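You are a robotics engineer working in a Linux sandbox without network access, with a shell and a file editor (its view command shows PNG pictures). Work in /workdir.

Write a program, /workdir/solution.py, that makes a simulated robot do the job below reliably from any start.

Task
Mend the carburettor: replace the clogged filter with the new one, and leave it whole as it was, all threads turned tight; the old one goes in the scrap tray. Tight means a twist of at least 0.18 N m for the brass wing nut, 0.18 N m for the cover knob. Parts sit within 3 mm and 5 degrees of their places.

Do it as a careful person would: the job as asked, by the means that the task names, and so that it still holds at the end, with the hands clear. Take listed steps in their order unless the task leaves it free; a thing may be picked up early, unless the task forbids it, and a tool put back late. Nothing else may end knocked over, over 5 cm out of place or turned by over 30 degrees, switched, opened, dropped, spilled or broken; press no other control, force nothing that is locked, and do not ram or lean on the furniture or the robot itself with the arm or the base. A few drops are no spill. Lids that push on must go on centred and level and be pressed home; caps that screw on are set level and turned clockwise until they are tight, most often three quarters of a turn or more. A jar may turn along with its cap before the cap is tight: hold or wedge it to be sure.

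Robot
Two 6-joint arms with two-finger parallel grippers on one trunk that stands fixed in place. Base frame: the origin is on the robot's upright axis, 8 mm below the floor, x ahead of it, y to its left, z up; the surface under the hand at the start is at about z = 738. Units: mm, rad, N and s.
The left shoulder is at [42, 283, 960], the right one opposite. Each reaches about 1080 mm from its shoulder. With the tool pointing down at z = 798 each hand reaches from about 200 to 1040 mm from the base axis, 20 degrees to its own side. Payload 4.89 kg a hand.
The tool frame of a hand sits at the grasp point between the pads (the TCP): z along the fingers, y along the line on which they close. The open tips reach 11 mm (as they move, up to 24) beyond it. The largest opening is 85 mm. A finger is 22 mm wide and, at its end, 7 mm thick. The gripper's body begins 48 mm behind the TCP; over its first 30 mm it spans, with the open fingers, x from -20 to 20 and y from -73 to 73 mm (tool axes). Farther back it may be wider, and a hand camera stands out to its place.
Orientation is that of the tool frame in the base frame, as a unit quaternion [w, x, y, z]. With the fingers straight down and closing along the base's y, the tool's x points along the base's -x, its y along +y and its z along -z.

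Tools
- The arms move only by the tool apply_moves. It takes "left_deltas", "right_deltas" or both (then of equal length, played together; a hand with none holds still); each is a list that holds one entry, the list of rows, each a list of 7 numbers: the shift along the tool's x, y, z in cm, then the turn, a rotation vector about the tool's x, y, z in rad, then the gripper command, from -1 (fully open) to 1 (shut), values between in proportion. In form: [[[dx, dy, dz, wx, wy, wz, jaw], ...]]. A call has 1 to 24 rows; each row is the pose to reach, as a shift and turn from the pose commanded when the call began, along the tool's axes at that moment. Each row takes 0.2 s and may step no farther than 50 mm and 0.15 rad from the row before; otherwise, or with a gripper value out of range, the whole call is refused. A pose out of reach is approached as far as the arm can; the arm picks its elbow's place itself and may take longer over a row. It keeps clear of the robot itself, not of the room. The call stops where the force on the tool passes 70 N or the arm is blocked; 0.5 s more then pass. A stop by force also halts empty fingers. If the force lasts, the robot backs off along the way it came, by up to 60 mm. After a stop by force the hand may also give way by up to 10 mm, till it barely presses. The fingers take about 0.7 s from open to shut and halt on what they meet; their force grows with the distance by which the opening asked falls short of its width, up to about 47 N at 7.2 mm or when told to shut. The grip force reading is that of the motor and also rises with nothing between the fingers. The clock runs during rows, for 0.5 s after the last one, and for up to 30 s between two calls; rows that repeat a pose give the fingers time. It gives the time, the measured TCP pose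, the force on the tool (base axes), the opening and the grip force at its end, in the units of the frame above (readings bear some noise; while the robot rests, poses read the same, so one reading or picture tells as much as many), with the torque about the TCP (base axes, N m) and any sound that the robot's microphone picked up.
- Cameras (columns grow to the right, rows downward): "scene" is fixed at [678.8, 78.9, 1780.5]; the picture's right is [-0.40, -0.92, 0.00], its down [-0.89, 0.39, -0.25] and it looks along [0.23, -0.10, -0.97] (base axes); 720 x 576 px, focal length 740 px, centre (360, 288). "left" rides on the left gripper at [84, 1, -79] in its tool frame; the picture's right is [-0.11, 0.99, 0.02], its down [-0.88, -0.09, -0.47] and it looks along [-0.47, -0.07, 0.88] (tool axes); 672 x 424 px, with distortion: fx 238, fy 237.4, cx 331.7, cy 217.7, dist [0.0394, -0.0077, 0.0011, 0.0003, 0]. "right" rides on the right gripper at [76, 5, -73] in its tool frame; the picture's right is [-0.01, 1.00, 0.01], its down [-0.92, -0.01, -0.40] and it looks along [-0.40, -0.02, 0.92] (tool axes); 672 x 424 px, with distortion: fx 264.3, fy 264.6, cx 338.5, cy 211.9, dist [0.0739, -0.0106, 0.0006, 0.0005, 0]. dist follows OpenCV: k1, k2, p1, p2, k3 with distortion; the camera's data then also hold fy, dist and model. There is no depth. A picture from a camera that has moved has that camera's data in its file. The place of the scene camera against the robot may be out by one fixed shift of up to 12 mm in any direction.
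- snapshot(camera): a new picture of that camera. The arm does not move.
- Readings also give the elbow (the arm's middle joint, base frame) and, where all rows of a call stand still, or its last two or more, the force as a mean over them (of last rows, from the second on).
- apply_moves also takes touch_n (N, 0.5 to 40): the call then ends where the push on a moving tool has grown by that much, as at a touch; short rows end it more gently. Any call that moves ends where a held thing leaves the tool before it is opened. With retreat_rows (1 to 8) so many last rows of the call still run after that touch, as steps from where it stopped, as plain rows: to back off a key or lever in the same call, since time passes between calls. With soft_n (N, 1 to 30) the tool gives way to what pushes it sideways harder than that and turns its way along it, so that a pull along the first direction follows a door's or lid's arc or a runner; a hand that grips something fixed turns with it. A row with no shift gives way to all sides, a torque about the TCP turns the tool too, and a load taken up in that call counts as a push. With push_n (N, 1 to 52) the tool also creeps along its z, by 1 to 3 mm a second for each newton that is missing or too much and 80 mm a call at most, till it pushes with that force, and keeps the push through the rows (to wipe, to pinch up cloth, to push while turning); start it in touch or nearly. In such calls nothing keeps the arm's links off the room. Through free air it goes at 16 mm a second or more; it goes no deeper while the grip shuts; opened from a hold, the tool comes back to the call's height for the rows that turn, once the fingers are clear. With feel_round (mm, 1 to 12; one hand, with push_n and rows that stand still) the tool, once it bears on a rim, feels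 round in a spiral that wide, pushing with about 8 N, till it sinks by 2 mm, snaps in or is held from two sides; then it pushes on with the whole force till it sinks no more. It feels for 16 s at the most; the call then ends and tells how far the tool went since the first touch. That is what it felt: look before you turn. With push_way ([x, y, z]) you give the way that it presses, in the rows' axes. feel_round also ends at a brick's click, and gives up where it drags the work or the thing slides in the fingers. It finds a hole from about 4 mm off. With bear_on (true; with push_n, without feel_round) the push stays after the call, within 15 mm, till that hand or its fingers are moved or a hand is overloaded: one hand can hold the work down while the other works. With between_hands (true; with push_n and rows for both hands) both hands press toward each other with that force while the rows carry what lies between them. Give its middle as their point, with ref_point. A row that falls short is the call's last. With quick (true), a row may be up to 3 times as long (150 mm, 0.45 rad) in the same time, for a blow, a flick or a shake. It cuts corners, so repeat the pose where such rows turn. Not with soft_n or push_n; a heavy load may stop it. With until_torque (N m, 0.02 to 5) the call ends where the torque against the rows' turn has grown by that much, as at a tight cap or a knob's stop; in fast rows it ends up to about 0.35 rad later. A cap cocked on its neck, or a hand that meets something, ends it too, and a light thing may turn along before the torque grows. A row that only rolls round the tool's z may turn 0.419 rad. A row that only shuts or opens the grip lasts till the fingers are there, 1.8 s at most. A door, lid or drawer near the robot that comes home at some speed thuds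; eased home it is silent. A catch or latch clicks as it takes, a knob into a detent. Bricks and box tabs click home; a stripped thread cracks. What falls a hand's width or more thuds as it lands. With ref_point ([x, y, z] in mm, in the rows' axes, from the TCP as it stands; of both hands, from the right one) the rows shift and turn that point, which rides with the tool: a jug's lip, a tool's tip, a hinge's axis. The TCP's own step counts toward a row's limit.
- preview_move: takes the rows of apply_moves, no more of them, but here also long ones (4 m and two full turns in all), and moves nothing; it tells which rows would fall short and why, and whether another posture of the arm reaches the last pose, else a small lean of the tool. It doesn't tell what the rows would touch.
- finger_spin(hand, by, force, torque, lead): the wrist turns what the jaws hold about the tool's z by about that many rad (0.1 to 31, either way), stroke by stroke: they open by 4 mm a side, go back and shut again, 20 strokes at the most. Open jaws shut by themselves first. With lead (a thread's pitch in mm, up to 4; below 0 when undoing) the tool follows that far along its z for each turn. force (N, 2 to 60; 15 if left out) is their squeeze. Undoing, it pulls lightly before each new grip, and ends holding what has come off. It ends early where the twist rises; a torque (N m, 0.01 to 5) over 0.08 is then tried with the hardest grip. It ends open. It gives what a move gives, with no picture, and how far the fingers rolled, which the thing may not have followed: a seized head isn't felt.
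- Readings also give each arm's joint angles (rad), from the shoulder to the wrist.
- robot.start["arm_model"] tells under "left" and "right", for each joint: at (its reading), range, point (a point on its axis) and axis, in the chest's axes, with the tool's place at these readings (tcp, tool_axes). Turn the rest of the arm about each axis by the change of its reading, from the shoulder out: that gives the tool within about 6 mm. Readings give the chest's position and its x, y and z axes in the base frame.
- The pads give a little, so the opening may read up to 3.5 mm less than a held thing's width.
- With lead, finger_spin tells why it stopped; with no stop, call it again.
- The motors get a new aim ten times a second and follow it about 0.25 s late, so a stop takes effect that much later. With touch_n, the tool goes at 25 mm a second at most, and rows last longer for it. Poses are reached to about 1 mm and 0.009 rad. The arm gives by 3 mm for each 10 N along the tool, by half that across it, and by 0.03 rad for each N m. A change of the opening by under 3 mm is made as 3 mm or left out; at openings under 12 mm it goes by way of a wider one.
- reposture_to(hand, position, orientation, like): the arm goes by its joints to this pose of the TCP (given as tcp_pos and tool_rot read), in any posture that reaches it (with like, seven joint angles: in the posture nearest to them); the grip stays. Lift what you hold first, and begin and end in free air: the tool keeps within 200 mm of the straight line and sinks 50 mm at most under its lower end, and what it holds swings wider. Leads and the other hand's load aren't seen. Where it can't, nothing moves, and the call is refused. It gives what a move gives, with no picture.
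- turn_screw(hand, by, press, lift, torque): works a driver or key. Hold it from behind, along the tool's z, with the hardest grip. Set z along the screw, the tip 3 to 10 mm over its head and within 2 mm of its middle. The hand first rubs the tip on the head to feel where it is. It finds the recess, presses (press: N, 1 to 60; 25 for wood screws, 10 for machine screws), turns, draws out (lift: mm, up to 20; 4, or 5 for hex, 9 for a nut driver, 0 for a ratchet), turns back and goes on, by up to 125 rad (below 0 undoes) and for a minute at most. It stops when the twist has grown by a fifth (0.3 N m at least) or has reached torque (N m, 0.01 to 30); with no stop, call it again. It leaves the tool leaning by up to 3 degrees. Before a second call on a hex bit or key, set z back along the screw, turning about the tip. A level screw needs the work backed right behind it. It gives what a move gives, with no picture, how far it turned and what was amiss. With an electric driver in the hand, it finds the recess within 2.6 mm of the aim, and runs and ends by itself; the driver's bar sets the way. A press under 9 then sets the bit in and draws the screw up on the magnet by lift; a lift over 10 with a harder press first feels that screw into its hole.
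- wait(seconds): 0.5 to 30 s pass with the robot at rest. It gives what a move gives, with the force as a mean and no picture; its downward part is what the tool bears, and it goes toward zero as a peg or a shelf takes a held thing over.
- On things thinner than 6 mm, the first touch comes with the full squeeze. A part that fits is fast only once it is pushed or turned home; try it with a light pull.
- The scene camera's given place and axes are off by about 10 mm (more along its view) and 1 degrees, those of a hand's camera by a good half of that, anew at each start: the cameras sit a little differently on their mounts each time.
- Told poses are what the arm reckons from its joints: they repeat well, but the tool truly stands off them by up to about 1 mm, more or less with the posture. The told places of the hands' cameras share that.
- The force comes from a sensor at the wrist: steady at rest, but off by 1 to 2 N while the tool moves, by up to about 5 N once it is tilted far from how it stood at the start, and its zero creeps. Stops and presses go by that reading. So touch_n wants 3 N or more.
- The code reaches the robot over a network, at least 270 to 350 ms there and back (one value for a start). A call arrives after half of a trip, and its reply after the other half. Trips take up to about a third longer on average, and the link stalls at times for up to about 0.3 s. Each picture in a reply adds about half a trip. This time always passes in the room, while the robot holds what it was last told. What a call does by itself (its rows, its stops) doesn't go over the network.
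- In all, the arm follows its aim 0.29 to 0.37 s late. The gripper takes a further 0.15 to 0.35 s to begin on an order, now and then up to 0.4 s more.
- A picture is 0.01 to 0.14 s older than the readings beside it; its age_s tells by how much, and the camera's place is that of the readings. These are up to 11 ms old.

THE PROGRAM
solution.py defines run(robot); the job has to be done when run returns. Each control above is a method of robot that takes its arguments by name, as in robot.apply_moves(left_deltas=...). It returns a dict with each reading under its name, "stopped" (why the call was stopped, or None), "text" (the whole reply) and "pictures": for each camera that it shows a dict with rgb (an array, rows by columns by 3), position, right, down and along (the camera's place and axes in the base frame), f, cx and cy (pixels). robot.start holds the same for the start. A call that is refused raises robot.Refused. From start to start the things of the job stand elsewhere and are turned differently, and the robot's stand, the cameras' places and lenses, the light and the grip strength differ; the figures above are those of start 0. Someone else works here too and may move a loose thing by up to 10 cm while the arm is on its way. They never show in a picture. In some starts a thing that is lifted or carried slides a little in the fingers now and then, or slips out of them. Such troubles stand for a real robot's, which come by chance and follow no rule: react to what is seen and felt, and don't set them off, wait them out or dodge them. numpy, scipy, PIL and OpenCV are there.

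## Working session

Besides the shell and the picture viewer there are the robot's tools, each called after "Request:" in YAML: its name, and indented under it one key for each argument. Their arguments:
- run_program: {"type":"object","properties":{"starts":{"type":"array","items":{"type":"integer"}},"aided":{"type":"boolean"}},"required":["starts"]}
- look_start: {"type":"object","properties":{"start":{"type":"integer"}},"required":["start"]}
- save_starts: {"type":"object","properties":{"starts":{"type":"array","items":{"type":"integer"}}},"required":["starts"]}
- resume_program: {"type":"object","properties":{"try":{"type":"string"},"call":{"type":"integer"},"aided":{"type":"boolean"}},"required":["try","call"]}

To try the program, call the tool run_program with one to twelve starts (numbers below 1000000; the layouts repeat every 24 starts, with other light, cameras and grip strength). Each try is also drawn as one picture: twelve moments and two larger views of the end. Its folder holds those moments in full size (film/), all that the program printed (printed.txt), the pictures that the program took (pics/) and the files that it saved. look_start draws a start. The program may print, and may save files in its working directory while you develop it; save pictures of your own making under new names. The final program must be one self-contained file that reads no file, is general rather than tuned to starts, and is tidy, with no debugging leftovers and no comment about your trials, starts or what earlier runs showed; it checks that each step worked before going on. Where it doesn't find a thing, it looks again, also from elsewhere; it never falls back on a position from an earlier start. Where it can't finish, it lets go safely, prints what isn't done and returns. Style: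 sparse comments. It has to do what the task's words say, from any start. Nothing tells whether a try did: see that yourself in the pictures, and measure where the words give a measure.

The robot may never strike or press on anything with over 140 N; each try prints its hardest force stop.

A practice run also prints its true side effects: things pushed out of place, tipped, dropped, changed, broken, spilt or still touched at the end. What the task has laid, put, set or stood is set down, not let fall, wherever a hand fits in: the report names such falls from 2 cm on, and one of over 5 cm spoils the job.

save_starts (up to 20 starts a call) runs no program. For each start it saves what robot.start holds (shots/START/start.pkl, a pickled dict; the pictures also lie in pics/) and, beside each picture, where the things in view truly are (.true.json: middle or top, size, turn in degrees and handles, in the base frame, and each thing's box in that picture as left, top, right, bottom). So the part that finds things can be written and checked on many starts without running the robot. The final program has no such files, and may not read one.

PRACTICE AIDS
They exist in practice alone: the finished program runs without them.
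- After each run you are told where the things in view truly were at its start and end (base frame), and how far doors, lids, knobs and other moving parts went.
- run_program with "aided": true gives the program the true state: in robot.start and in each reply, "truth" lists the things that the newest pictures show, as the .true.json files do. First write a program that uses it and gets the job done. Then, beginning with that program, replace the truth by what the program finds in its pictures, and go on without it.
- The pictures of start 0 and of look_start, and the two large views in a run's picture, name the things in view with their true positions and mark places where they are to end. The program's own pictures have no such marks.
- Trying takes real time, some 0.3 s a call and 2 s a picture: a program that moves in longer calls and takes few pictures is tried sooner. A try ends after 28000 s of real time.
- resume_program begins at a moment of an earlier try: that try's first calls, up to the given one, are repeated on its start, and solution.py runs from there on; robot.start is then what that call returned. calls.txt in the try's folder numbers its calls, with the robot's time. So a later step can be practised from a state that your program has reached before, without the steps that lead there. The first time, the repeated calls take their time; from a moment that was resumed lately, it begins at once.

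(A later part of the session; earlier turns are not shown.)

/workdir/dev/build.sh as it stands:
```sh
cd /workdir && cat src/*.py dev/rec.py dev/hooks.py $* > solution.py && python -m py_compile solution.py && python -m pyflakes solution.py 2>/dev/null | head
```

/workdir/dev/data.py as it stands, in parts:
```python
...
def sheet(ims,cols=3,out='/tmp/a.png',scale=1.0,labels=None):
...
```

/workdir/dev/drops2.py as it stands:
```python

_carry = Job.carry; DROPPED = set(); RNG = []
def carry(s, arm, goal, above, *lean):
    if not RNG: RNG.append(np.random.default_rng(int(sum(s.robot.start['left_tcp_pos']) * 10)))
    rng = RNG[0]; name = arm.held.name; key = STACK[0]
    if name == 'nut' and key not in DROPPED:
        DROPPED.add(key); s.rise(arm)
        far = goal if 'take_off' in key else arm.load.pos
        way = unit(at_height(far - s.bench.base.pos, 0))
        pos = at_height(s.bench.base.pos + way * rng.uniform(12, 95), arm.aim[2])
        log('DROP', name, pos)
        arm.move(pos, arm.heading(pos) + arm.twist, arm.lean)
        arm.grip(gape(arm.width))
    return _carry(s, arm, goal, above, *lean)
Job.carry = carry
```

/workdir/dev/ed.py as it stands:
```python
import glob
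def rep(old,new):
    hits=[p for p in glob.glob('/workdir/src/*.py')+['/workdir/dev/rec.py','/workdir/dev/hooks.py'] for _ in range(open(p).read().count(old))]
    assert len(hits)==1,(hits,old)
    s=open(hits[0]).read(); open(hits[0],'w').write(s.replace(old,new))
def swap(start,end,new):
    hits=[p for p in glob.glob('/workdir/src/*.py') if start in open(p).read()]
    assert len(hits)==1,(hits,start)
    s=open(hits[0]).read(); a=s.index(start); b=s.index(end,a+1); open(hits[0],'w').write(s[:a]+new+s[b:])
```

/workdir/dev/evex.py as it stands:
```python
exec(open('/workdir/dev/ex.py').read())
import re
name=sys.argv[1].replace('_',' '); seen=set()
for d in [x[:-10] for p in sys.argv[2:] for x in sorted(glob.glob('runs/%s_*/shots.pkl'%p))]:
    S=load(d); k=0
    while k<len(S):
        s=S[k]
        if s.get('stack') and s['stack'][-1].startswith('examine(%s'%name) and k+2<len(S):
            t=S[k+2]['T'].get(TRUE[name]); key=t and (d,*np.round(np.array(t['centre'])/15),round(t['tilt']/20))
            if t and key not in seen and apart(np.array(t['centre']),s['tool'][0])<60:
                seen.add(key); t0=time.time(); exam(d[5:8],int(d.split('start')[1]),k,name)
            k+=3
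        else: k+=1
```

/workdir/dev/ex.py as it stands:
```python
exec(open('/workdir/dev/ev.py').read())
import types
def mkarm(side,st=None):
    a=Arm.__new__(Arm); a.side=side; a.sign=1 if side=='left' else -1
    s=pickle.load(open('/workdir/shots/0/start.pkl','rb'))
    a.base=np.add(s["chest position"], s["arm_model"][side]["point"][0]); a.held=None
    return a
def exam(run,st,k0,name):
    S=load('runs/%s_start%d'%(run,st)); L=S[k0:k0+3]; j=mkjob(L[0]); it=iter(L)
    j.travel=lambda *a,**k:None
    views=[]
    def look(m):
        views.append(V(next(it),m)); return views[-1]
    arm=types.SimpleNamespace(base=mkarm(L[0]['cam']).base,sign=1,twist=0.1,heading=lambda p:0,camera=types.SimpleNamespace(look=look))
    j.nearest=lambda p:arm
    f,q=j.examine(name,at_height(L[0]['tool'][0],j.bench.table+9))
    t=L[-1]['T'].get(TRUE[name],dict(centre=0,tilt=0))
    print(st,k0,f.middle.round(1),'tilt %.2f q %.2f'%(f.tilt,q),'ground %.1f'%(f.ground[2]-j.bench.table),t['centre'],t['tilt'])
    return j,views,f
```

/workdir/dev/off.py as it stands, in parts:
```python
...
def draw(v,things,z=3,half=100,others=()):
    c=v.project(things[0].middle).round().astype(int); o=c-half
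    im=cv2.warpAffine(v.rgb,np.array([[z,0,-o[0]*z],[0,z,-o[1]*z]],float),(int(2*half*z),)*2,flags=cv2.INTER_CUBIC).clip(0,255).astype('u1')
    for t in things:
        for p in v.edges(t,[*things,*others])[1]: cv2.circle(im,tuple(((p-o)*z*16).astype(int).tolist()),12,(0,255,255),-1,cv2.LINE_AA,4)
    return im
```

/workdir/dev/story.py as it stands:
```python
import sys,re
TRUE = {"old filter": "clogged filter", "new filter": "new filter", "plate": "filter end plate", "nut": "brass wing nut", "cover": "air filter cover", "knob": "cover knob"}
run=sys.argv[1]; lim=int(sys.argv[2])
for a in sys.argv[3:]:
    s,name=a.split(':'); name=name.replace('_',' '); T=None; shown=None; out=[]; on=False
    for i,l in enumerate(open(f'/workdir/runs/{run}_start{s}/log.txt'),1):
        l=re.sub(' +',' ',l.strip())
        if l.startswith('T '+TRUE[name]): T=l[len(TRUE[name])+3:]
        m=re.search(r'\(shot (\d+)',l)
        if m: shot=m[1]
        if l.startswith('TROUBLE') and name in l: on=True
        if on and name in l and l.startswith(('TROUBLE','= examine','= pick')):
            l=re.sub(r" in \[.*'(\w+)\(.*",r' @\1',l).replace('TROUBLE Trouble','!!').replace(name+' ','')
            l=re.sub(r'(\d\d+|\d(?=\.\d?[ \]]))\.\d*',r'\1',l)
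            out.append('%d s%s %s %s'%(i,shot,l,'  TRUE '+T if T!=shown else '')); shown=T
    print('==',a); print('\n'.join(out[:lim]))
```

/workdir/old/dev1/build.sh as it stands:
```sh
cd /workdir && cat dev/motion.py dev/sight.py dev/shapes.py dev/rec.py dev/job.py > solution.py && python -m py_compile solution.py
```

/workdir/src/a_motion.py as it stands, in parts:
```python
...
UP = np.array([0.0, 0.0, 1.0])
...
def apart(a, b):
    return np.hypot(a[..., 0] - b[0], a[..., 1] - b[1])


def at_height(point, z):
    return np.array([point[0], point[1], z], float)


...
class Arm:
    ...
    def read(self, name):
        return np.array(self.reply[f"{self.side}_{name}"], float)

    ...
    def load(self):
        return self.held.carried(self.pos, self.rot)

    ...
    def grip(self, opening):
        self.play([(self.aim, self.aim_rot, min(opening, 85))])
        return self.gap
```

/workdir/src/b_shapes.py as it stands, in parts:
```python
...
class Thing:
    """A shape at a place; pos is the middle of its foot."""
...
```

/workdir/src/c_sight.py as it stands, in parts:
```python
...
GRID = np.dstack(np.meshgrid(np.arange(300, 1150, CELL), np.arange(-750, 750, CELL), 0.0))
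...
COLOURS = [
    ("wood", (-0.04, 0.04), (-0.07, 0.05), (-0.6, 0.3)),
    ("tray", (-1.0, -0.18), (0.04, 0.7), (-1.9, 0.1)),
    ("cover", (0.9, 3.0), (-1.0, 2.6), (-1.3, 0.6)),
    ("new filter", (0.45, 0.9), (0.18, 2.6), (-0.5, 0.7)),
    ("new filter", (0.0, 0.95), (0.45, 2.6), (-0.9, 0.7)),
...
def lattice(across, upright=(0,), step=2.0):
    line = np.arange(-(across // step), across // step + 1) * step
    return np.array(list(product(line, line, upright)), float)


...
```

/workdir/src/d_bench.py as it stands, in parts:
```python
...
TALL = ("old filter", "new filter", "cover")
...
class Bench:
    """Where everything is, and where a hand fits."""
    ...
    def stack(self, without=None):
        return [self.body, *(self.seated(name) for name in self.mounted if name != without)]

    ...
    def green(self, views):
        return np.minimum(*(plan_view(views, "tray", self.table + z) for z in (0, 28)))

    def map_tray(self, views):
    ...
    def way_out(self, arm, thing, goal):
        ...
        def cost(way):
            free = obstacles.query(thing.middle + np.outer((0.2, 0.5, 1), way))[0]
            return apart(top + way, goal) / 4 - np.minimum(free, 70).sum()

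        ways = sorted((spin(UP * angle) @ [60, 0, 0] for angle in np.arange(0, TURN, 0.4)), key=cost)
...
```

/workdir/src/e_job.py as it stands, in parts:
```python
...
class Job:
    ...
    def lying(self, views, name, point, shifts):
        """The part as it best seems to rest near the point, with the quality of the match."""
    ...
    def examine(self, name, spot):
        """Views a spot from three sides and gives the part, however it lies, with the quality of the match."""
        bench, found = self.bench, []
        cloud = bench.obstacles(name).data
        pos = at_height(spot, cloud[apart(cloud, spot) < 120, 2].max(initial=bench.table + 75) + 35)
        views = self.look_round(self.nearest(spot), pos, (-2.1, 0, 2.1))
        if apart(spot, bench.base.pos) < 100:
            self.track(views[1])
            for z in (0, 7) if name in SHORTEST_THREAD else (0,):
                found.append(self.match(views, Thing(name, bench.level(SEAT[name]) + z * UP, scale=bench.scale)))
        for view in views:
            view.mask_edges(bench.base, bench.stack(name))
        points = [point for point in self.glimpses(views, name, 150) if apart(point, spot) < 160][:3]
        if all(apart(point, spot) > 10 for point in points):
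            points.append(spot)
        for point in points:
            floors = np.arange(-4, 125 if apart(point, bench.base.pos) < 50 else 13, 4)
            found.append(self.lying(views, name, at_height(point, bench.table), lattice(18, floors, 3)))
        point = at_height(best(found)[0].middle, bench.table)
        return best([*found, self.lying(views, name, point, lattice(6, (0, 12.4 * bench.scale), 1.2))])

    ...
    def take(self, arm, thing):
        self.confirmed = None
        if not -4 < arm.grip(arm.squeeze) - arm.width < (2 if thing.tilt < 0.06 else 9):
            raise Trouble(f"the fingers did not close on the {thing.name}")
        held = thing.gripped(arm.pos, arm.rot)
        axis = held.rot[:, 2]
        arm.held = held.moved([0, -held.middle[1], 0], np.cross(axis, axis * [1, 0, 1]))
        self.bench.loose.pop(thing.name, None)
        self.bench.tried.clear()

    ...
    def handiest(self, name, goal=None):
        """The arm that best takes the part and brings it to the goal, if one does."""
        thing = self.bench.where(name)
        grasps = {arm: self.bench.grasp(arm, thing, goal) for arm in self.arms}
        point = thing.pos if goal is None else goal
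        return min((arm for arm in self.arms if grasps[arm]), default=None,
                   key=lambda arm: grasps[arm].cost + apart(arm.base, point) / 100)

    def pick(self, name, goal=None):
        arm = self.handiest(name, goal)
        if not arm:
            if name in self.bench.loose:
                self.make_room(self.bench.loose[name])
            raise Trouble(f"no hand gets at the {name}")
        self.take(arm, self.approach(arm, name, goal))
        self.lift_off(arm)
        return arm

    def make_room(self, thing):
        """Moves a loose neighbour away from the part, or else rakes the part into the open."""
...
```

```bash
cd /workdir && cat > /tmp/t.py <<'EOF'
exec(open('/workdir/dev/ex.py').read())
ims=[]
for d in ('032_start211','036_start259','036_start260'):
    S=load('runs/'+d); L=[s for s in S if 'get_bearings' in s['tag'] and 'survey' in s['tag']][-3:]; T=L[-1]['T']
    for box in (("tray", (-1.0, -0.18), (0.04, 0.7), (-1.9, 0.1)),("tray", (-1.0, -0.22), (0.06, 0.7), (-1.9, 0.1))):
        COLOURS[1]=box; b=Bench(); c=T['mower carburettor']; b.base=Thing('base',at_height(c['centre'],c['foot_top_z'][0])); vs=[V(s,6) for s in L]; b.map_tray(vs)
        print(d,(b.tray>0).sum()*9/np.prod(T['scrap tray/top']['size']),T['scrap tray/top'])
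        i,k=np.unravel_index(b.tray.argmax(),b.tray.shape); im=np.dstack([b.green(vs)*255,(b.tray>0)*120,b.tray*0]).astype('u1'); im=np.pad(im,((50,50),(50,50),(0,0)))[i:i+100,k:k+100]; ims.append(cv2.resize(im,None,fx=2.1,fy=2.1))
    ims+= [cv2.resize(s['pic']['rgb'],(280,210)) for s in L[1:]]
sheet(ims,4)
EOF
python /tmp/t.py
```

```text
032_start211 1.4804009307320565 {'name': 'scrap tray', 'top': [859.0, -389.0, 725.0], 'size': [151.0, 111.0], 'yaw': -110.0}
032_start211 1.4578485770538752 {'name': 'scrap tray', 'top': [859.0, -389.0, 725.0], 'size': [151.0, 111.0], 'yaw': -110.0}
036_start259 1.3901915160193306 {'name': 'scrap tray', 'top': [859.0, -389.0, 725.0], 'size': [151.0, 111.0], 'yaw': -110.0}
036_start259 1.3773044567746555 {'name': 'scrap tray', 'top': [859.0, -389.0, 725.0], 'size': [151.0, 111.0], 'yaw': -110.0}
036_start260 1.311918475852902 {'name': 'scrap tray', 'top': [910.0, -268.0, 725.0], 'size': [148.0, 122.0], 'yaw': -127.0}
036_start260 1.283506867523261 {'name': 'scrap tray', 'top': [910.0, -268.0, 725.0], 'size': [148.0, 122.0], 'yaw': -127.0}
```

View /tmp/a.png

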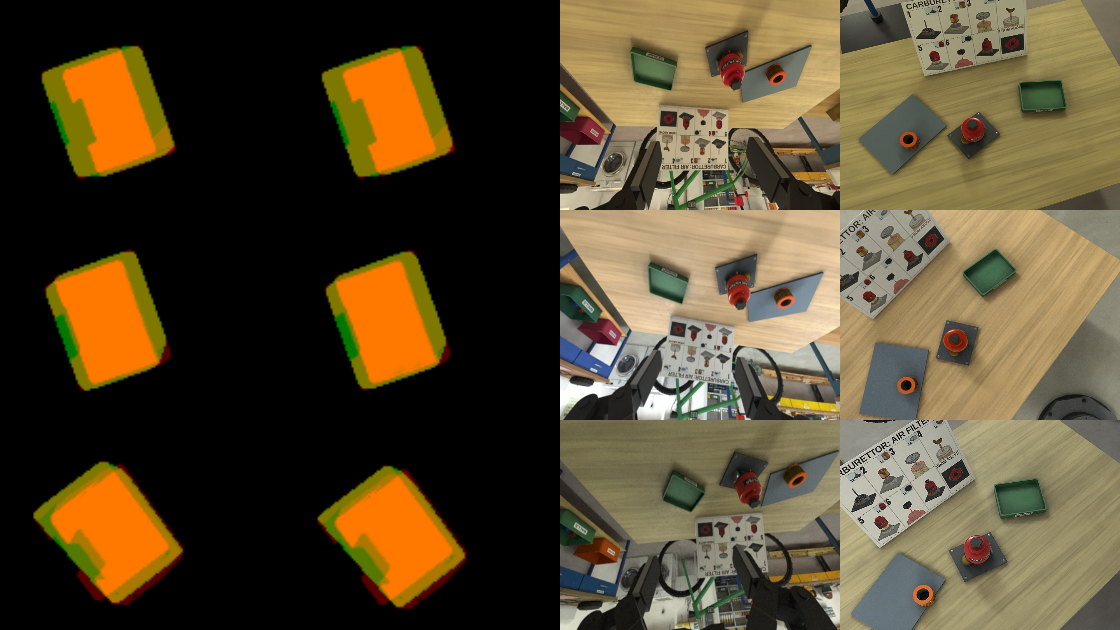

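```bash
cd /workdir && python dev/story.py 036 6 258:nut | cut -c1-170;  python dev/story.py 036 16 256:nut | tail -7 | cut -c1-170; python dev/story.py 036 17 255:nut | tail -11| cut -c1-170; cat > /tmp/t.py <<'EOF'
exec(open('/workdir/dev/ex.py').read())
ims=[]
for st in (258,256,255):
    S=load('runs/036_start%d'%st); t=S[-1]['T']['brass wing nut']
    ks=[k for k,s in enumerate(S) if s.get('stack') and s['stack'][-1].startswith('examine(nut') and apart(np.array(t['centre']),s['tool'][0])<25]
    j,vs,f=exam('036',st,ks[-3],'nut'); print(t)
    ims+=[draw(v,[Thing('nut',np.array(t['centre'])-5*UP,scale=0.01),f],z=3,half=55,others=j.bench.stack('nut')) for v in vs]
sheet(ims,3)
EOF
python /tmp/t.py
```

```text
== 258:nut
400 s45 !! the slipped out of the fingers @park   TRUE [862, 91, 838] yaw 79 tilt 0 [830, 846]
488 s48 = examine([862 91 882]) (<[866 97 851 ] tilt 3.02 yaw 1.06> 0.43) 
501 s51 !! the is not to be found @search 
591 s54 = examine([862 91 882]) (<[864 95 838 ] tilt 3.07 yaw 1.01> 0.44) 
603 s57 !! the is not to be found @search 
693 s60 = examine([862 91 882]) (<[868 108 839] tilt 1.57 yaw 0.52> 0.44) 
1340 s94 = examine([822 117 779]) (<[817 147 746] tilt 1.54 yaw 0.23> 0.43) 
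1474 s97 = examine([861 105 755]) (<[827 96 828 ] tilt 0.00 yaw 1.91> 0.34) 
1612 s100 = examine([1026 -156 731]) (<[ 948 -127 742] tilt 1.64 yaw 1.77> 0.31) 
1749 s103 = examine([ 975 -141 755]) (<[ 949 -136 740] tilt 1.55 yaw -1.51> 0.30) 
1750 s103 !! the is not to be found @search 
1864 s106 = examine([826 78 883]) (<[828 83 831] tilt 0.09 yaw 1.77> 0.36) 
2012 s112 = examine([816 96 791]) (<[831 90 850] tilt 2.30 yaw -1.34> 0.35) 
1098 s84 = examine([800 57 741]) (<[797 56 744] tilt 2.24 yaw 1.73> 0.71) 
1112 s84 !! no hand gets at the @pick   TRUE [784, 123, 741] yaw 89 tilt 96 [731, 750]
1250 s87 = examine([800 57 741]) (<[770 154 741] tilt 1.66 yaw 1.30> 0.64)   TRUE [779, 152, 741] yaw 76 tilt 96 [727, 754]
1362 s90 = examine([775 153 741]) (<[770 154 741] tilt 1.70 yaw 1.33> 0.69) 
1374 s90 !! the fingers did not get round the @approach 
1492 s93 = examine([775 152 741]) (<[770 154 742 ] tilt 1.72 yaw 1.33> 0.70) 
1505 s93 !! the fingers did not get round the @approach 
1621 s96 = examine([774 152 741]) (<[770 154 742 ] tilt 1.72 yaw 1.33> 0.70) 
1633 s96 !! the fingers did not get round the @approach 
1751 s99 = examine([775 152 741]) (<[770 154 741] tilt 1.70 yaw 1.33> 0.72) 
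1764 s99 !! the fingers did not get round the @approach 
258 199 [867.1  99.  843.1] tilt 0.13 q 0.40 ground 114.0 [862.0, 91.0, 838.0] 0
{'name': 'brass wing nut', 'centre': [862.0, 91.0, 838.0], 'size': [34.0, 16.0, 16.0], 'yaw': 79.0, 'tilt': 0, 'foot_top_z': [830.0, 846.0]}
256 281 [830.3  90.2 840.2] tilt 3.04 q 0.38 ground 106.0 [827.0, 76.0, 839.0] 0
{'name': 'brass wing nut', 'centre': [827.0, 76.0, 839.0], 'size': [34.0, 16.0, 16.0], 'yaw': 52.0, 'tilt': 0, 'foot_top_z': [831.0, 847.0]}
255 115 [775.2 153.1 741.2] tilt 1.73 q 0.70 ground 0.6 [779.0, 152.0, 741.0] 96
{'name': 'brass wing nut', 'centre': [779.0, 152.0, 741.0], 'size': [36.0, 17.0, 17.0], 'yaw': 76.0, 'tilt': 96, 'foot_top_z': [727.0, 754.0]}
```

View /tmp/a.png

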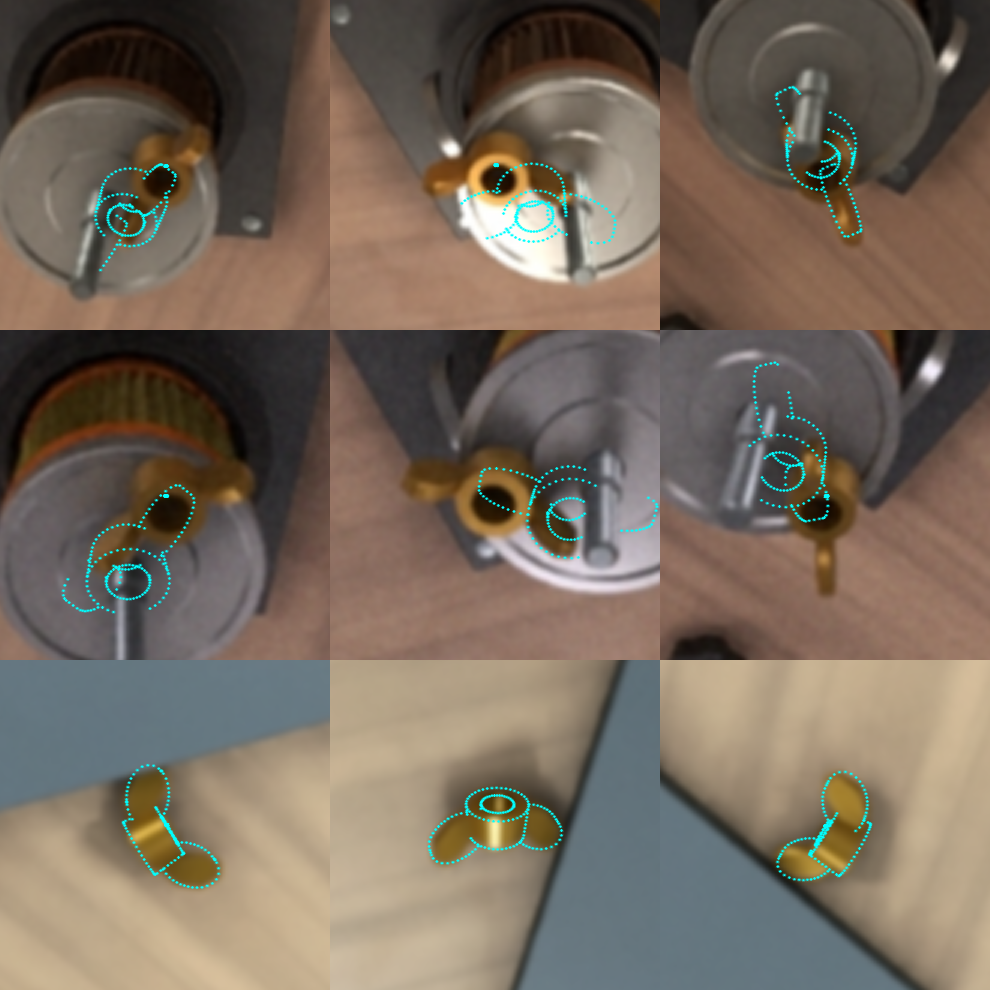

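```bash
cd /workdir && cat > /tmp/e.py <<'EOF'
exec(open('/workdir/dev/ed.py').read())
rep('''            floors = np.arange(-4, 125 if apart(point, bench.base.pos) < 50 else 13, 4)
            found.append(self.lying(views, name, at_height(point, bench.table), lattice(18, floors, 3)))
''','''            top = 124 if apart(point, bench.base.pos) < 50 else 12
            shifts = lattice(18, range(-top - 4, 1, 4), 3)
            found.append(self.lying(views, name, at_height(point, bench.table + top), shifts))
''')
EOF
python /tmp/e.py; python /tmp/t.py | grep -v name; python dev/story.py 036 40 261:nut | cut -c1-170; cat dev/nutg.py; grep -n "did not close" -B4 runs/036_start261/log.txt | grep "#" | cut -c1-190
```

```text
258 199 [862.   91.6 835.5] tilt 0.01 q 0.66 ground 107.4 [862.0, 91.0, 838.0] 0
256 281 [826.4  76.6 835.6] tilt 0.01 q 0.63 ground 108.0 [827.0, 76.0, 839.0] 0
255 115 [775.2 153.1 741.2] tilt 1.73 q 0.70 ground 0.6 [779.0, 152.0, 741.0] 96
== 261:nut
441 s48 !! the slipped out of the fingers @park   TRUE [812, -27, 741] yaw -141 tilt 96 [727, 754]
553 s51 = examine([816 7.33 897]) (<[817 -34 741] tilt 1.69 yaw -2.46> 0.72) 
566 s51 !! no hand gets at the @pick   TRUE [762, -86, 741] yaw -145 tilt 90 [728, 755]
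655 s54 = examine([814 -30 741]) (<[764 -93 743] tilt 1.77 yaw -2.55> 0.71)   TRUE [760, -86, 741] yaw -146 tilt 96 [727, 754]
719 s57 = examine([761 -89 742]) (<[764 -93 743] tilt 1.75 yaw -2.56> 0.64) 
1111 s86 = examine([762 -89 743]) (<[764 -93 744] tilt 1.74 yaw -2.55> 0.59) 
1126 s86 !! the fingers did not close on the @pick   TRUE [763, -85, 741] yaw -147 tilt 93 [728, 755]
1243 s89 = examine([762 -89 743]) (<[766 -92 743] tilt 1.73 yaw -2.56> 0.61)   TRUE [763, -85, 741] yaw -148 tilt 96 [727, 754]
1260 s89 = pick(nut) right   TRUE [762, -85, 741] yaw -148 tilt 96 [727, 754]
1270 s89 !! the slipped out of the fingers @park   TRUE [845, -34, 742] yaw -77 tilt 0 [734, 750]
1408 s92 = examine([832 1.17 901]) (<[845 -34 735] tilt 0.01 yaw 1.78> 0.81) 
1428 s94 !! the fingers did not close on the @pick   TRUE [845, -33, 742] yaw -77 tilt 0 [734, 750]
1539 s97 = examine([845 -35 739]) (<[843 -34 735 ] tilt 0.04 yaw 1.79> 0.60) 
1560 s99 !! the fingers did not close on the @pick   TRUE [845, -32, 742] yaw -77 tilt 0 [734, 750]
1671 s102 = examine([844 -34 739]) (<[843 -33 734] tilt 0.04 yaw 1.80> 0.62) 
1691 s104 !! the fingers did not close on the @pick   TRUE [845, -30, 742] yaw -78 tilt 0 [734, 750]
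1803 s107 = examine([845 -33 738]) (<[843 -30 734] tilt 0.02 yaw 1.79> 0.63) 
1824 s109 !! the fingers did not close on the @pick   TRUE [845, -28, 742] yaw -78 tilt 0 [734, 750]
1935 s112 = examine([844 -31 738]) (<[843 -29 735] tilt 0.02 yaw 1.78> 0.67) 
1955 s114 !! the fingers did not close on the @pick   TRUE [845, -26, 742] yaw -78 tilt 0 [734, 750]
2069 s117 = examine([844 -29 739]) (<[843 -27 735 ] tilt 0.05 yaw 1.77> 0.62) 
2082 s117 !! no hand gets at the @pick   TRUE [785, -57, 742] yaw -80 tilt 1 [734, 750]
2222 s120 = examine([843 -27 739]) (<[766 -48 735] tilt 0.03 yaw 2.15> 0.65)   TRUE [768, -48, 742] yaw -57 tilt 0 [734, 750]
2334 s123 = examine([766 -48 740 ]) (<[767 -48 735] tilt 0.02 yaw 2.15> 0.72) 
2355 s125 = pick([863 67 878]) left 
import re,glob,sys,numpy as np
for d in sorted(x for p in sys.argv[1:] for x in glob.glob('runs/%s_*/log.txt'%p)):
    L=open(d).read().split('\n'); table=None; T=''; n=0
    for i,l in enumerate(L):
        m=re.match(r'= parking.*?([\d.]+) *\]$',l)
        if m: table=float(m[1])
        if 'T brass' in l: T=l.split('nut')[1]
        m=re.match(r'= approach\(\w+ nut.*<nut \[(.*?)\] tilt ([\d.]+)',l)
        if m and float(m[2])>0.4 and n<4:
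            n+=1
            pos=np.array(m[1].split(),float); P=lambda l:np.array(eval(re.search(r' p (\[.*?\])',l)[1]))
            a=[x for x in L[i-25:i] if 'touch_n' in x][-1]; r=np.array(re.search(r'n\d+ \[(.*?)\]',a)[1].split(),float); lean=-np.arctan2(r[0],r[2])
            b=[x for x in L[i-25:i] if ' p [' in x][-1]; c=L[i+1]
            nxt=[x for x in L[i+1:i+22] if x.startswith('TROUBLE')]
            print(d[5:17],'tilt',m[2],'lean %.2f'%lean,'nutz %.1f'%(pos[2]-table),'dxy %.1f'%np.hypot(*(P(b)-pos)[:2]),'z %.1f -> %.1f'%(P(b)[2]-table,P(c)[2]-table),re.search(r' g \S+ \S+',c)[0],T,nxt[0][16:50] if nxt else '')
1124-   #400 t866 r  n1 [0.   0.   0.   0.   0.   0.   0.32]  p [754.0, -77.7, 762.5] q6 -1.712 F [-1.39, -1.93, 1.6] M [0.08, -0.2, 0.09] g 27.2 3.2 
1426-   #443 t1000 r  n1 [0. 0. 0. 0. 0. 0. 1.]  p [846.7, -40.9, 766.9] q6 1.546 F [0.51, 0.1, 2.99] M [-0.1, 0.03, 0.01] g 3.6 27.8 
1558-   #462 t1054 r  n1 [0. 0. 0. 0. 0. 0. 1.]  p [846.2, -40.5, 766.9] q6 1.55 F [-0.1, 0.15, 3.89] M [-0.12, 0.11, 0.02] g 3.6 27.7 
1689-   #480 t1106 r  n1 [0. 0. 0. 0. 0. 0. 1.]  p [846.7, -41.1, 766.8] q6 1.504 F [0.05, -0.39, 4.85] M [-0.21, 0.09, 0.07] g 3.6 27.7 
1822-   #500 t1168 r  n1 [0. 0. 0. 0. 0. 0. 1.]  p [847.0, -39.2, 766.4] q6 1.517 F [0.65, -0.23, 4.19] M [-0.18, 0.08, 0.04] g 3.6 27.6 
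1953-   #518 t1222 r  n1 [0. 0. 0. 0. 0. 0. 1.]  p [846.9, -37.9, 766.9] q6 1.485 F [0.07, -0.31, 4.98] M [-0.18, 0.1, 0.07] g 3.6 27.8 
```

```bash
cd /workdir && sed -n '1412,1427p' runs/036_start261/log.txt | cut -c1-190; grep -n "approach(left nut \[" -B6 -A1 runs/036_start261/log.txt | tail -9 | cut -c1-190
```

```text
>>>> pick(nut)
>>>>> approach(right nut None)
   #436 t988 l  n15 [-472.26  300.57 -126.89    0.      0.     -0.67   -1.  ]  p [450.4, 409.8, 1039.2] q6 2.098 F [0.2, 0.0, 0.1] M [-0.01, 0.02, 0.0] g 85.2 0.1 
   #437 t991 r  n14 [377.88 389.48 126.89   0.04   0.35  -0.23  -0.04]  p [846.0, -39.0, 912.5] q6 1.557 F [0.1, -0.1, 0.8] M [-0.08, 0.01, -0.02] g 44.0 0.0 
   #438 t993 r  n3 [-37.17  -0.   101.83   0.     0.     0.    -0.04]  p [845.9, -39.3, 804.3] q6 1.557 F [0.5, 0.3, 1.0] M [-0.12, 0.04, 0.04] g 44.0 0.0 
   #439 snap right approach(right nut None) locate(right nut) (shot 93)
= match((v93) <nut [845.4 -34.4 735.2] tilt 0.00 yaw 1.78>) (<nut [845.2 -35.5 735.1] tilt 0.00 yaw 1.79> 0.74)
= locate(right nut) <nut [845.2 -35.5 735.1] tilt 0.00 yaw 1.79>
   #440 t996 r  n1 [-14.08  -0.38  35.44   0.    -0.    -0.01  -0.04] {'touch_n': 6} p [845.5, -40.1, 766.0] q6 1.546 F [0.1, 0.4, 1.6] M [-0.15, 0.0, 0.01] g 44.0 0.0 
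   #441 t997 r  n1 [-1.12  0.7   1.1   0.    0.    0.   -0.04]  p [846.2, -41.0, 765.2] q6 1.546 F [0.8, 0.5, 1.2] M [-0.17, 0.09, 0.03] g 44.0 0.1 
   #442 snap right approach(right nut None) locate(right nut) (shot 94)
= match((v94) <nut [845.2 -35.5 735.1] tilt 0.00 yaw 1.79>) (<nut [845.5 -35.5 734.9] tilt 0.01 yaw 1.78> 0.66)
= locate(right nut) <nut [845.5 -35.5 734.9] tilt 0.00 yaw 1.78>
= approach(right nut None) <nut [845.5 -35.5 734.9] tilt 0.00 yaw 1.78>
   #443 t1000 r  n1 [0. 0. 0. 0. 0. 0. 1.]  p [846.7, -40.9, 766.9] q6 1.546 F [0.51, 0.1, 2.99] M [-0.1, 0.03, 0.01] g 3.6 27.8 
      T brass wing nut [845, -33, 742] yaw -77 tilt 0 [734, 750]
2346-= match((v124) <nut [767.  -48.6 735.3] tilt 0.00 yaw 2.15>) (<nut [767.6 -48.1 735.1] tilt 0.00 yaw 2.13> 0.80)
2347-= locate(left nut) <nut [767.5 -48.1 735.1] tilt 0.00 yaw 2.13>
2348-   #564 t1387 l  n1 [ 0.1   0.66 38.11  0.    0.    0.01 -0.04] {'touch_n': 6} p [767.0, -49.1, 764.4] q6 -0.586 F [0.7, -0.2, 0.6] M [0.03, 0.1, 0.0] g 44.4 0.0 
2349-   #565 t1388 l  n1 [ 0.53  0.97  2.07  0.    0.    0.   -0.04]  p [767.8, -48.3, 762.1] q6 -0.588 F [1.0, -0.1, 0.5] M [0.01, 0.13, 0.02] g 44.4 0.0 
2350:   #566 snap left approach(left nut [863.82  67.81 878.11]) locate(left nut) (shot 125)
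2351-= match((v125) <nut [767.5 -48.1 735.1] tilt 0.00 yaw 2.13>) (<nut [767.3 -48.  734.8] tilt 0.01 yaw 2.14> 0.81)
2352-= locate(left nut) <nut [767.3 -47.9 734.8] tilt 0.00 yaw 2.14>
2353:= approach(left nut [863.82  67.81 878.11]) <nut [767.3 -47.9 734.8] tilt 0.00 yaw 2.14>
2354-   #567 t1391 l  n1 [0. 0. 0. 0. 0. 0. 1.]  p [767.8, -48.3, 762.2] q6 -0.588 F [0.72, -0.03, 0.52] M [0.02, 0.11, 0.01] g 14.8 31.3 
```

```bash
cd /workdir && cat > /tmp/e.py <<'EOF'
exec(open('/workdir/dev/ed.py').read())
rep('''        if not -4 < arm.grip(arm.squeeze) - arm.width < (2 if thing.tilt < 0.06 else 9):
''','''        least = arm.width - 4 if arm.squeeze else 2.5  # The nut holds by a wing, too.
        if not least < arm.grip(arm.squeeze) < arm.width + (2 if thing.tilt < 0.06 else 9):
''')
rep('''        arm = self.handiest(name, goal)
        if not arm:
            if name in self.bench.loose:
                self.make_room(self.bench.loose[name])
''','''        arm, loose = self.handiest(name, goal), self.bench.loose.get(name)
        if not arm or loose and name not in TALL and len(self.bench.tried) > 2:
            self.bench.tried.clear()
            if loose:
                self.make_room(loose)
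''')
rep('''            return apart(top + way, goal) / 4 - np.minimum(free, 70).sum()
''','''            bare = self.room.flat[apart(GRID, top + way).argmin()]
            return apart(top + way, goal) / 4 - np.minimum([*free, bare], 70).sum()
''')
EOF
python /tmp/e.py; sh dev/build.sh dev/drops2.py; awk 'length>120' src/*.py; (timeout 560 python dev/evex.py plate 033 034 035 > /tmp/r1.txt 2>&1 &); timeout 560 python dev/evex.py knob 028 033 034 035 036; timeout 200 python dev/evex.py new_filter 035; cat /tmp/r1.txt
```

```text
Still running in the background as job /tmp/bash_jobs.1000/0f4936af7fa7 (pid 14158).
```

```bash
cat /tmp/bash_jobs.1000/0f4936af7fa7/stdout | sed 's/\.0,/,/g; s/  */ /g'; tail -3 /tmp/bash_jobs.1000/0f4936af7fa7/stderr
```

```text
235 58 [872.8 117.9 754.8] tilt 0.00 q 0.76 ground 8.9 [873, 117, 755.0] 0
244 56 [884.5 352. 768.8] tilt 0.01 q 0.73 ground 10.0 [885, 352, 769.0] 0
245 63 [843.7 383.8 761.4] tilt 0.00 q 0.76 ground 8.5 [844, 384, 761.0] 0
247 63 [746.4 349. 751.6] tilt 0.01 q 0.73 ground -0.3 [746, 349, 752.0] 0
248 60 [895. 278.6 774. ] tilt 0.00 q 0.69 ground 8.9 [895, 278, 774.0] 0
249 59 [959.8 318.9 751.2] tilt 0.16 q 0.78 ground 0.4 [960, 319, 751.0] 9
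249 64 [935.1 300.3 747.2] tilt 0.01 q 0.75 ground 0.6 [935, 300, 747.0] 0
250 53 [798.9 418.5 770.5] tilt 0.00 q 0.77 ground 9.2 [799, 419, 770.0] 0
250 58 [818.6 251.7 760.7] tilt 0.00 q 0.82 ground -0.6 [818, 252, 761.0] 0
251 55 [975.7 335.1 759.9] tilt 0.00 q 0.76 ground 7.6 [976, 335, 760.0] 0
252 64 [869.4 422.5 769.3] tilt 0.01 q 0.66 ground 7.4 [869, 423, 770.0] 0
225 69 [752.5 159.2 738.7] tilt 0.07 q 0.83 ground 11.7 [753, 159, 738.0] 0
226 45 [781.4 -1.1 740.9] tilt 0.03 q 0.85 ground -0.4 [781, -1, 740.0] 0
227 42 [765.8 6.1 733.6] tilt 0.18 q 0.67 ground -3.0 [766, 6, 732.0] 0
227 90 [ 743.2 -124.5 732. ] tilt 0.02 q 0.77 ground -0.2 [743, -124, 732.0] 0
229 53 [642.4 128.7 740.9] tilt 0.06 q 0.75 ground -1.1 [642, 129, 740.0] 0
230 79 [698.5 198.1 731.4] tilt 0.06 q 0.73 ground -1.9 [687, 192, 729.0] 0
230 90 [699.2 208. 731.2] tilt 0.06 q 0.75 ground -1.4 [689, 199, 729.0] 0
234 81 [815.9 -4.8 729.4] tilt 0.02 q 0.84 ground 0.9 [816, -5, 728.0] 0
236 61 [695.5 -82.2 725.5] tilt 0.06 q 0.76 ground -0.7 [696, -83, 725.0] 0
237 75 [772.6 129.8 739.8] tilt 0.10 q 0.78 ground -0.8 [772, 130, 738.0] 0
238 109 [726.1 18.1 736.5] tilt 0.08 q 0.79 ground -2.2 [725, 17, 736.0] 0
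238 114 [599.5 137.5 736. ] tilt 0.06 q 0.77 ground -2.0 [598, 137, 736.0] 0
239 50 [854.4 48. 726.9] tilt 0.02 q 0.80 ground 2.3 [854, 48, 725.0] 0
242 87 [753.2 59.3 731.7] tilt 3.12 q 0.86 ground 0.5 [753, 59, 732.0] 177
242 93 [685.3 181.2 731.1] tilt 0.05 q 0.83 ground -1.1 [685, 181, 730.0] 0
243 65 [601.6 -51.4 739.4] tilt 3.12 q 0.77 ground 0.6 [602, -51, 739.0] 180
235 68 [717.9 -63.9 732.2] tilt 0.24 q 0.90 ground 0.6 [718, -65, 731.0] 13
245 49 [721.3 190.4 730.8] tilt 0.03 q 0.75 ground -0.1 [721, 190, 730.0] 0
247 52 [705.9 18.7 730.6] tilt 0.04 q 0.77 ground -0.8 [706, 19, 730.0] 0
248 70 [737.8 -19.2 751.2] tilt 0.23 q 0.78 ground 1.5 [738, -20, 750.0] 13
249 74 [691.3 115.7 728. ] tilt 0.06 q 0.75 ground 0.9 [691, 116, 726.0] 0
250 69 [610.4 67.1 741.1] tilt 0.06 q 0.81 ground -1.0 [610, 68, 740.0] 0
251 44 [ 683.9 -107.3 732.7] tilt 0.07 q 0.74 ground -1.5 [683, -106, 732.0] 0
251 68 [714.9 50. 733. ] tilt 0.04 q 0.80 ground -0.2 [715, 50, 732.0] 0
```

Request:
run_program:
  starts: [255,256,258,261,5063,5108,5002,5147,5154]
  aided: true

```text
start 255: the program ran to its end; ended at 1240 s after 627 calls; force stops 0; side effects: none; picture: runs/045_start255/film.png
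truly, at the start (base frame, mm): mower carburettor middle [756.0, -43.0, 807.0], turned -88.0 degrees; new filter middle [848.0, 254.0, 769.0], turned 45.0 degrees; air filter cover middle [756.0, -43.0, 828.0], turned -88.0 degrees; cover knob middle [756.0, -43.0, 880.0], turned -88.0 degrees; scrap tray top [844.0, -298.0, 737.0], turned -62.0 degrees; scrap tray middle [844.0, -298.0, 747.0], turned -62.0 degrees
truly, at the end (base frame, mm): mower carburettor middle [746.0, -33.0, 807.0], turned -88.0 degrees; new filter middle [745.0, -32.0, 812.0], turned 46.0 degrees; filter end plate middle [745.0, -32.0, 842.0], turned -56.0 degrees; air filter cover middle [746.0, -32.0, 828.0], turned -87.0 degrees; brass wing nut middle [746.0, -33.0, 855.0], turned -145.0 degrees; cover knob middle [746.0, -33.0, 880.0], turned -68.0 degrees; clogged filter middle [849.0, -304.0, 764.0], turned -101.0 degrees; scrap tray top [844.0, -298.0, 737.0], turned -62.0 degrees
Trouble: the nut slipped out of the fingers
Trouble: the old filter slipped out of the fingers
Trouble: the plate is not where it was
Trouble: the nut slipped out of the fingers
The filter is changed, both threads are tight, and the old filter is in the scrap tray.

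start 256: the program ran to its end; ended at 1277 s after 592 calls; force stops 0; side effects: none; picture: runs/045_start256/film.png
truly, at the start (base frame, mm): mower carburettor middle [828.0, 96.0, 794.0], turned -79.0 degrees; new filter middle [954.0, 346.0, 758.0], turned 131.0 degrees; air filter cover middle [828.0, 96.0, 813.0], turned -79.0 degrees; cover knob middle [828.0, 96.0, 863.0], turned -84.0 degrees; scrap tray top [977.0, -141.0, 728.0], turned -74.0 degrees
truly, at the end (base frame, mm): mower carburettor middle [828.0, 96.0, 794.0], turned -79.0 degrees; air filter cover middle [829.0, 96.0, 813.0], turned -79.0 degrees; cover knob middle [828.0, 96.0, 862.0], turned -165.0 degrees; clogged filter middle [979.0, -141.0, 753.0], turned -94.0 degrees; scrap tray top [977.0, -141.0, 728.0], turned -74.0 degrees
Trouble: the nut slipped out of the fingers
Trouble: the old filter slipped out of the fingers
Trouble: the old filter slipped out of the fingers
Trouble: the nut slipped out of the fingers
The filter is changed, both threads are tight, and the old filter is in the scrap tray.

start 258: the program ran to its end; ended at 1567 s after 693 calls; force stops 0; side effects: none; picture: runs/045_start258/film.png
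truly, at the start (base frame, mm): mower carburettor middle [871.0, 108.0, 793.0], turned -70.0 degrees; new filter middle [984.0, 360.0, 758.0], turned 101.0 degrees; air filter cover middle [871.0, 108.0, 813.0], turned -70.0 degrees; cover knob middle [871.0, 108.0, 862.0], turned -150.0 degrees; scrap tray top [1031.0, -115.0, 727.0], turned -136.0 degrees
truly, at the end (base frame, mm): mower carburettor middle [875.0, 108.0, 793.0], turned -76.0 degrees; air filter cover middle [875.0, 108.0, 813.0], turned -76.0 degrees; cover knob middle [875.0, 108.0, 861.0], turned 156.0 degrees; clogged filter middle [999.0, -122.0, 752.0], turned -72.0 degrees; scrap tray top [1031.0, -115.0, 727.0], turned -136.0 degrees
Trouble: the nut slipped out of the fingers
Trouble: the nut slipped out of the fingers
Trouble: no hand gets at the nut
Trouble: the nut is not where it was
The filter is changed, both threads are tight, and the old filter is in the scrap tray.

start 261: the program ran to its end; ended at 1199 s after 580 calls; force stops 0; side effects: none; picture: runs/045_start261/film.png
truly, at the start (base frame, mm): mower carburettor middle [865.0, 68.0, 806.0], turned -111.0 degrees; new filter middle [842.0, 363.0, 766.0], turned 164.0 degrees; air filter cover middle [865.0, 68.0, 826.0], turned -111.0 degrees; cover knob middle [865.0, 68.0, 876.0], turned -111.0 degrees; scrap tray top [893.0, -168.0, 738.0], turned -105.0 degrees; scrap tray middle [893.0, -168.0, 749.0], turned -105.0 degrees
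truly, at the end (base frame, mm): mower carburettor middle [865.0, 69.0, 806.0], turned -111.0 degrees; air filter cover middle [865.0, 68.0, 826.0], turned -112.0 degrees; cover knob middle [865.0, 69.0, 876.0], turned -13.0 degrees; clogged filter middle [897.0, -161.0, 763.0], turned -125.0 degrees; scrap tray top [893.0, -168.0, 738.0], turned -105.0 degrees
Trouble: the nut slipped out of the fingers
Trouble: no hand gets at the nut
Trouble: the nut slipped out of the fingers
The filter is changed, both threads are tight, and the old filter is in the scrap tray.

start 5063: the program ran to its end; ended at 1184 s after 571 calls; force stops 0; side effects: none; picture: runs/045_start5063/film.png
truly, at the start (base frame, mm): mower carburettor middle [870.0, 160.0, 787.0], turned -50.0 degrees; new filter middle [973.0, 351.0, 753.0], turned 128.0 degrees; air filter cover middle [870.0, 160.0, 805.0], turned -50.0 degrees; cover knob middle [870.0, 160.0, 853.0], turned 23.0 degrees; scrap tray top [1012.0, -96.0, 725.0], turned -83.0 degrees
truly, at the end (base frame, mm): mower carburettor middle [871.0, 161.0, 787.0], turned -51.0 degrees; air filter cover middle [870.0, 161.0, 805.0], turned -51.0 degrees; cover knob middle [871.0, 161.0, 851.0], turned 131.0 degrees; clogged filter middle [994.0, -105.0, 748.0], turned -67.0 degrees; scrap tray top [1012.0, -96.0, 725.0], turned -83.0 degrees
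Trouble: the nut slipped out of the fingers
Trouble: the plate slipped out of the fingers
Trouble: the nut slipped out of the fingers
The filter is changed, both threads are tight, and the old filter is in the scrap tray.

start 5108: the program ran to its end; ended at 4157 s after 1200 calls; force stops 0; side effects: none; picture: runs/045_start5108/film.png
truly, at the start (base frame, mm): mower carburettor middle [861.0, -9.0, 792.0], turned -110.0 degrees; new filter middle [879.0, 200.0, 755.0], turned -42.0 degrees; air filter cover middle [861.0, -9.0, 812.0], turned -110.0 degrees; cover knob middle [861.0, -9.0, 864.0], turned -132.0 degrees; scrap tray top [910.0, -268.0, 725.0], turned -127.0 degrees
truly, at the end (base frame, mm): mower carburettor middle [861.0, -9.0, 792.0], turned -110.0 degrees; new filter middle [860.0, -9.0, 797.0], turned -55.0 degrees; filter end plate middle [861.0, -8.0, 826.0], turned -110.0 degrees; air filter cover middle [663.0, -26.0, 762.0], turned -106.0 degrees; brass wing nut middle [826.0, -33.0, 741.0], turned 83.0 degrees; cover knob middle [690.0, 77.0, 730.0], turned -66.0 degrees; clogged filter middle [912.0, -266.0, 750.0], turned -128.0 degrees; scrap tray top [910.0, -268.0, 725.0], turned -127.0 degrees
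Trouble: the nut slipped out of the fingers
Trouble: the nut slipped out of the fingers
Trouble: the nut is not to be found
Trouble: the nut is not to be found
Trouble: the nut is not to be found
Trouble: the nut is not to be found
Trouble: the nut is not to be found
Trouble: the nut is not to be found
Trouble: the nut is not to be found
Trouble: the nut is not to be found
Trouble: the nut is not to be found
Trouble: the nut is not to be found
Trouble: the nut is not to be found
Not done: put back nut
Not done: put back cover
Not done: put back knob

start 5002: the program ran to its end; ended at 1342 s after 615 calls; force stops 0; side effects: none; picture: runs/045_start5002/film.png
truly, at the start (base frame, mm): mower carburettor middle [918.0, 170.0, 805.0], turned -118.0 degrees; new filter middle [798.0, 419.0, 770.0], turned -84.0 degrees; air filter cover middle [918.0, 170.0, 824.0], turned -118.0 degrees; cover knob middle [918.0, 170.0, 873.0], turned 86.0 degrees; scrap tray top [974.0, -119.0, 741.0], turned -76.0 degrees
truly, at the end (base frame, mm): mower carburettor middle [916.0, 172.0, 805.0], turned -118.0 degrees; air filter cover middle [917.0, 171.0, 824.0], turned -117.0 degrees; cover knob middle [916.0, 172.0, 871.0], turned -51.0 degrees; clogged filter middle [978.0, -119.0, 765.0], turned -117.0 degrees
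Trouble: the nut slipped out of the fingers
Trouble: the nut slipped out of the fingers
Trouble: no hand gets at the nut
The filter is changed, both threads are tight, and the old filter is in the scrap tray.

start 5147: the program ran to its end; ended at 1182 s after 596 calls; force stops 0; side effects: none; picture: runs/045_start5147/film.png
truly, at the start (base frame, mm): mower carburettor middle [837.0, 100.0, 795.0], turned -62.0 degrees; new filter middle [976.0, 335.0, 760.0], turned -63.0 degrees; air filter cover middle [837.0, 100.0, 814.0], turned -62.0 degrees; cover knob middle [837.0, 100.0, 861.0], turned -62.0 degrees; scrap tray top [892.0, -145.0, 732.0], turned -48.0 degrees
truly, at the end (base frame, mm): mower carburettor middle [839.0, 100.0, 795.0], turned -63.0 degrees; air filter cover middle [839.0, 100.0, 814.0], turned -62.0 degrees; cover knob middle [839.0, 100.0, 861.0], turned 72.0 degrees; clogged filter middle [891.0, -142.0, 756.0], turned -77.0 degrees; scrap tray top [892.0, -145.0, 732.0], turned -48.0 degrees
Trouble: the nut slipped out of the fingers
Trouble: the nut slipped out of the fingers
Trouble: the cover is not where it was
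The filter is changed, both threads are tight, and the old filter is in the scrap tray.

start 5154: the program ran to its end; ended at 4146 s after 1512 calls; force stops 0; side effects: ac knob on the floor; picture: runs/045_start5154/film.png
truly, at the start (base frame, mm): mower carburettor middle [871.0, 108.0, 793.0], turned -70.0 degrees; new filter middle [984.0, 360.0, 758.0], turned 101.0 degrees; air filter cover middle [871.0, 108.0, 813.0], turned -70.0 degrees; cover knob middle [871.0, 108.0, 862.0], turned -150.0 degrees; scrap tray top [1031.0, -115.0, 727.0], turned -136.0 degrees; air cleaner board middle [968.0, 427.0, 728.0], turned -93.0 degrees
truly, at the end (base frame, mm): mower carburettor middle [872.0, 108.0, 793.0], turned -70.0 degrees; air filter cover middle [871.0, 108.0, 813.0], turned -69.0 degrees; clogged filter middle [999.0, -121.0, 752.0], turned -85.0 degrees; scrap tray top [1031.0, -115.0, 727.0], turned -136.0 degrees
Trouble: the nut slipped out of the fingers
Trouble: the plate slipped out of the fingers
Trouble: the nut slipped out of the fingers
Trouble: no hand gets at the nut
Trouble: no hand gets at the nut
Trouble: no hand gets at the nut
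Trouble: the knob is not where it was
Trouble: the knob is not to be found
Trouble: the knob is not to be found
Trouble: the knob is not to be found
Trouble: the knob is not to be found
Trouble: the knob is not to be found
Trouble: the knob is not to be found
Trouble: the knob is not to be found
Trouble: the knob is not to be found
Trouble: the knob is not to be found
Trouble: the knob is not to be found
Trouble: the knob is not to be found
Not done: put back knob
```

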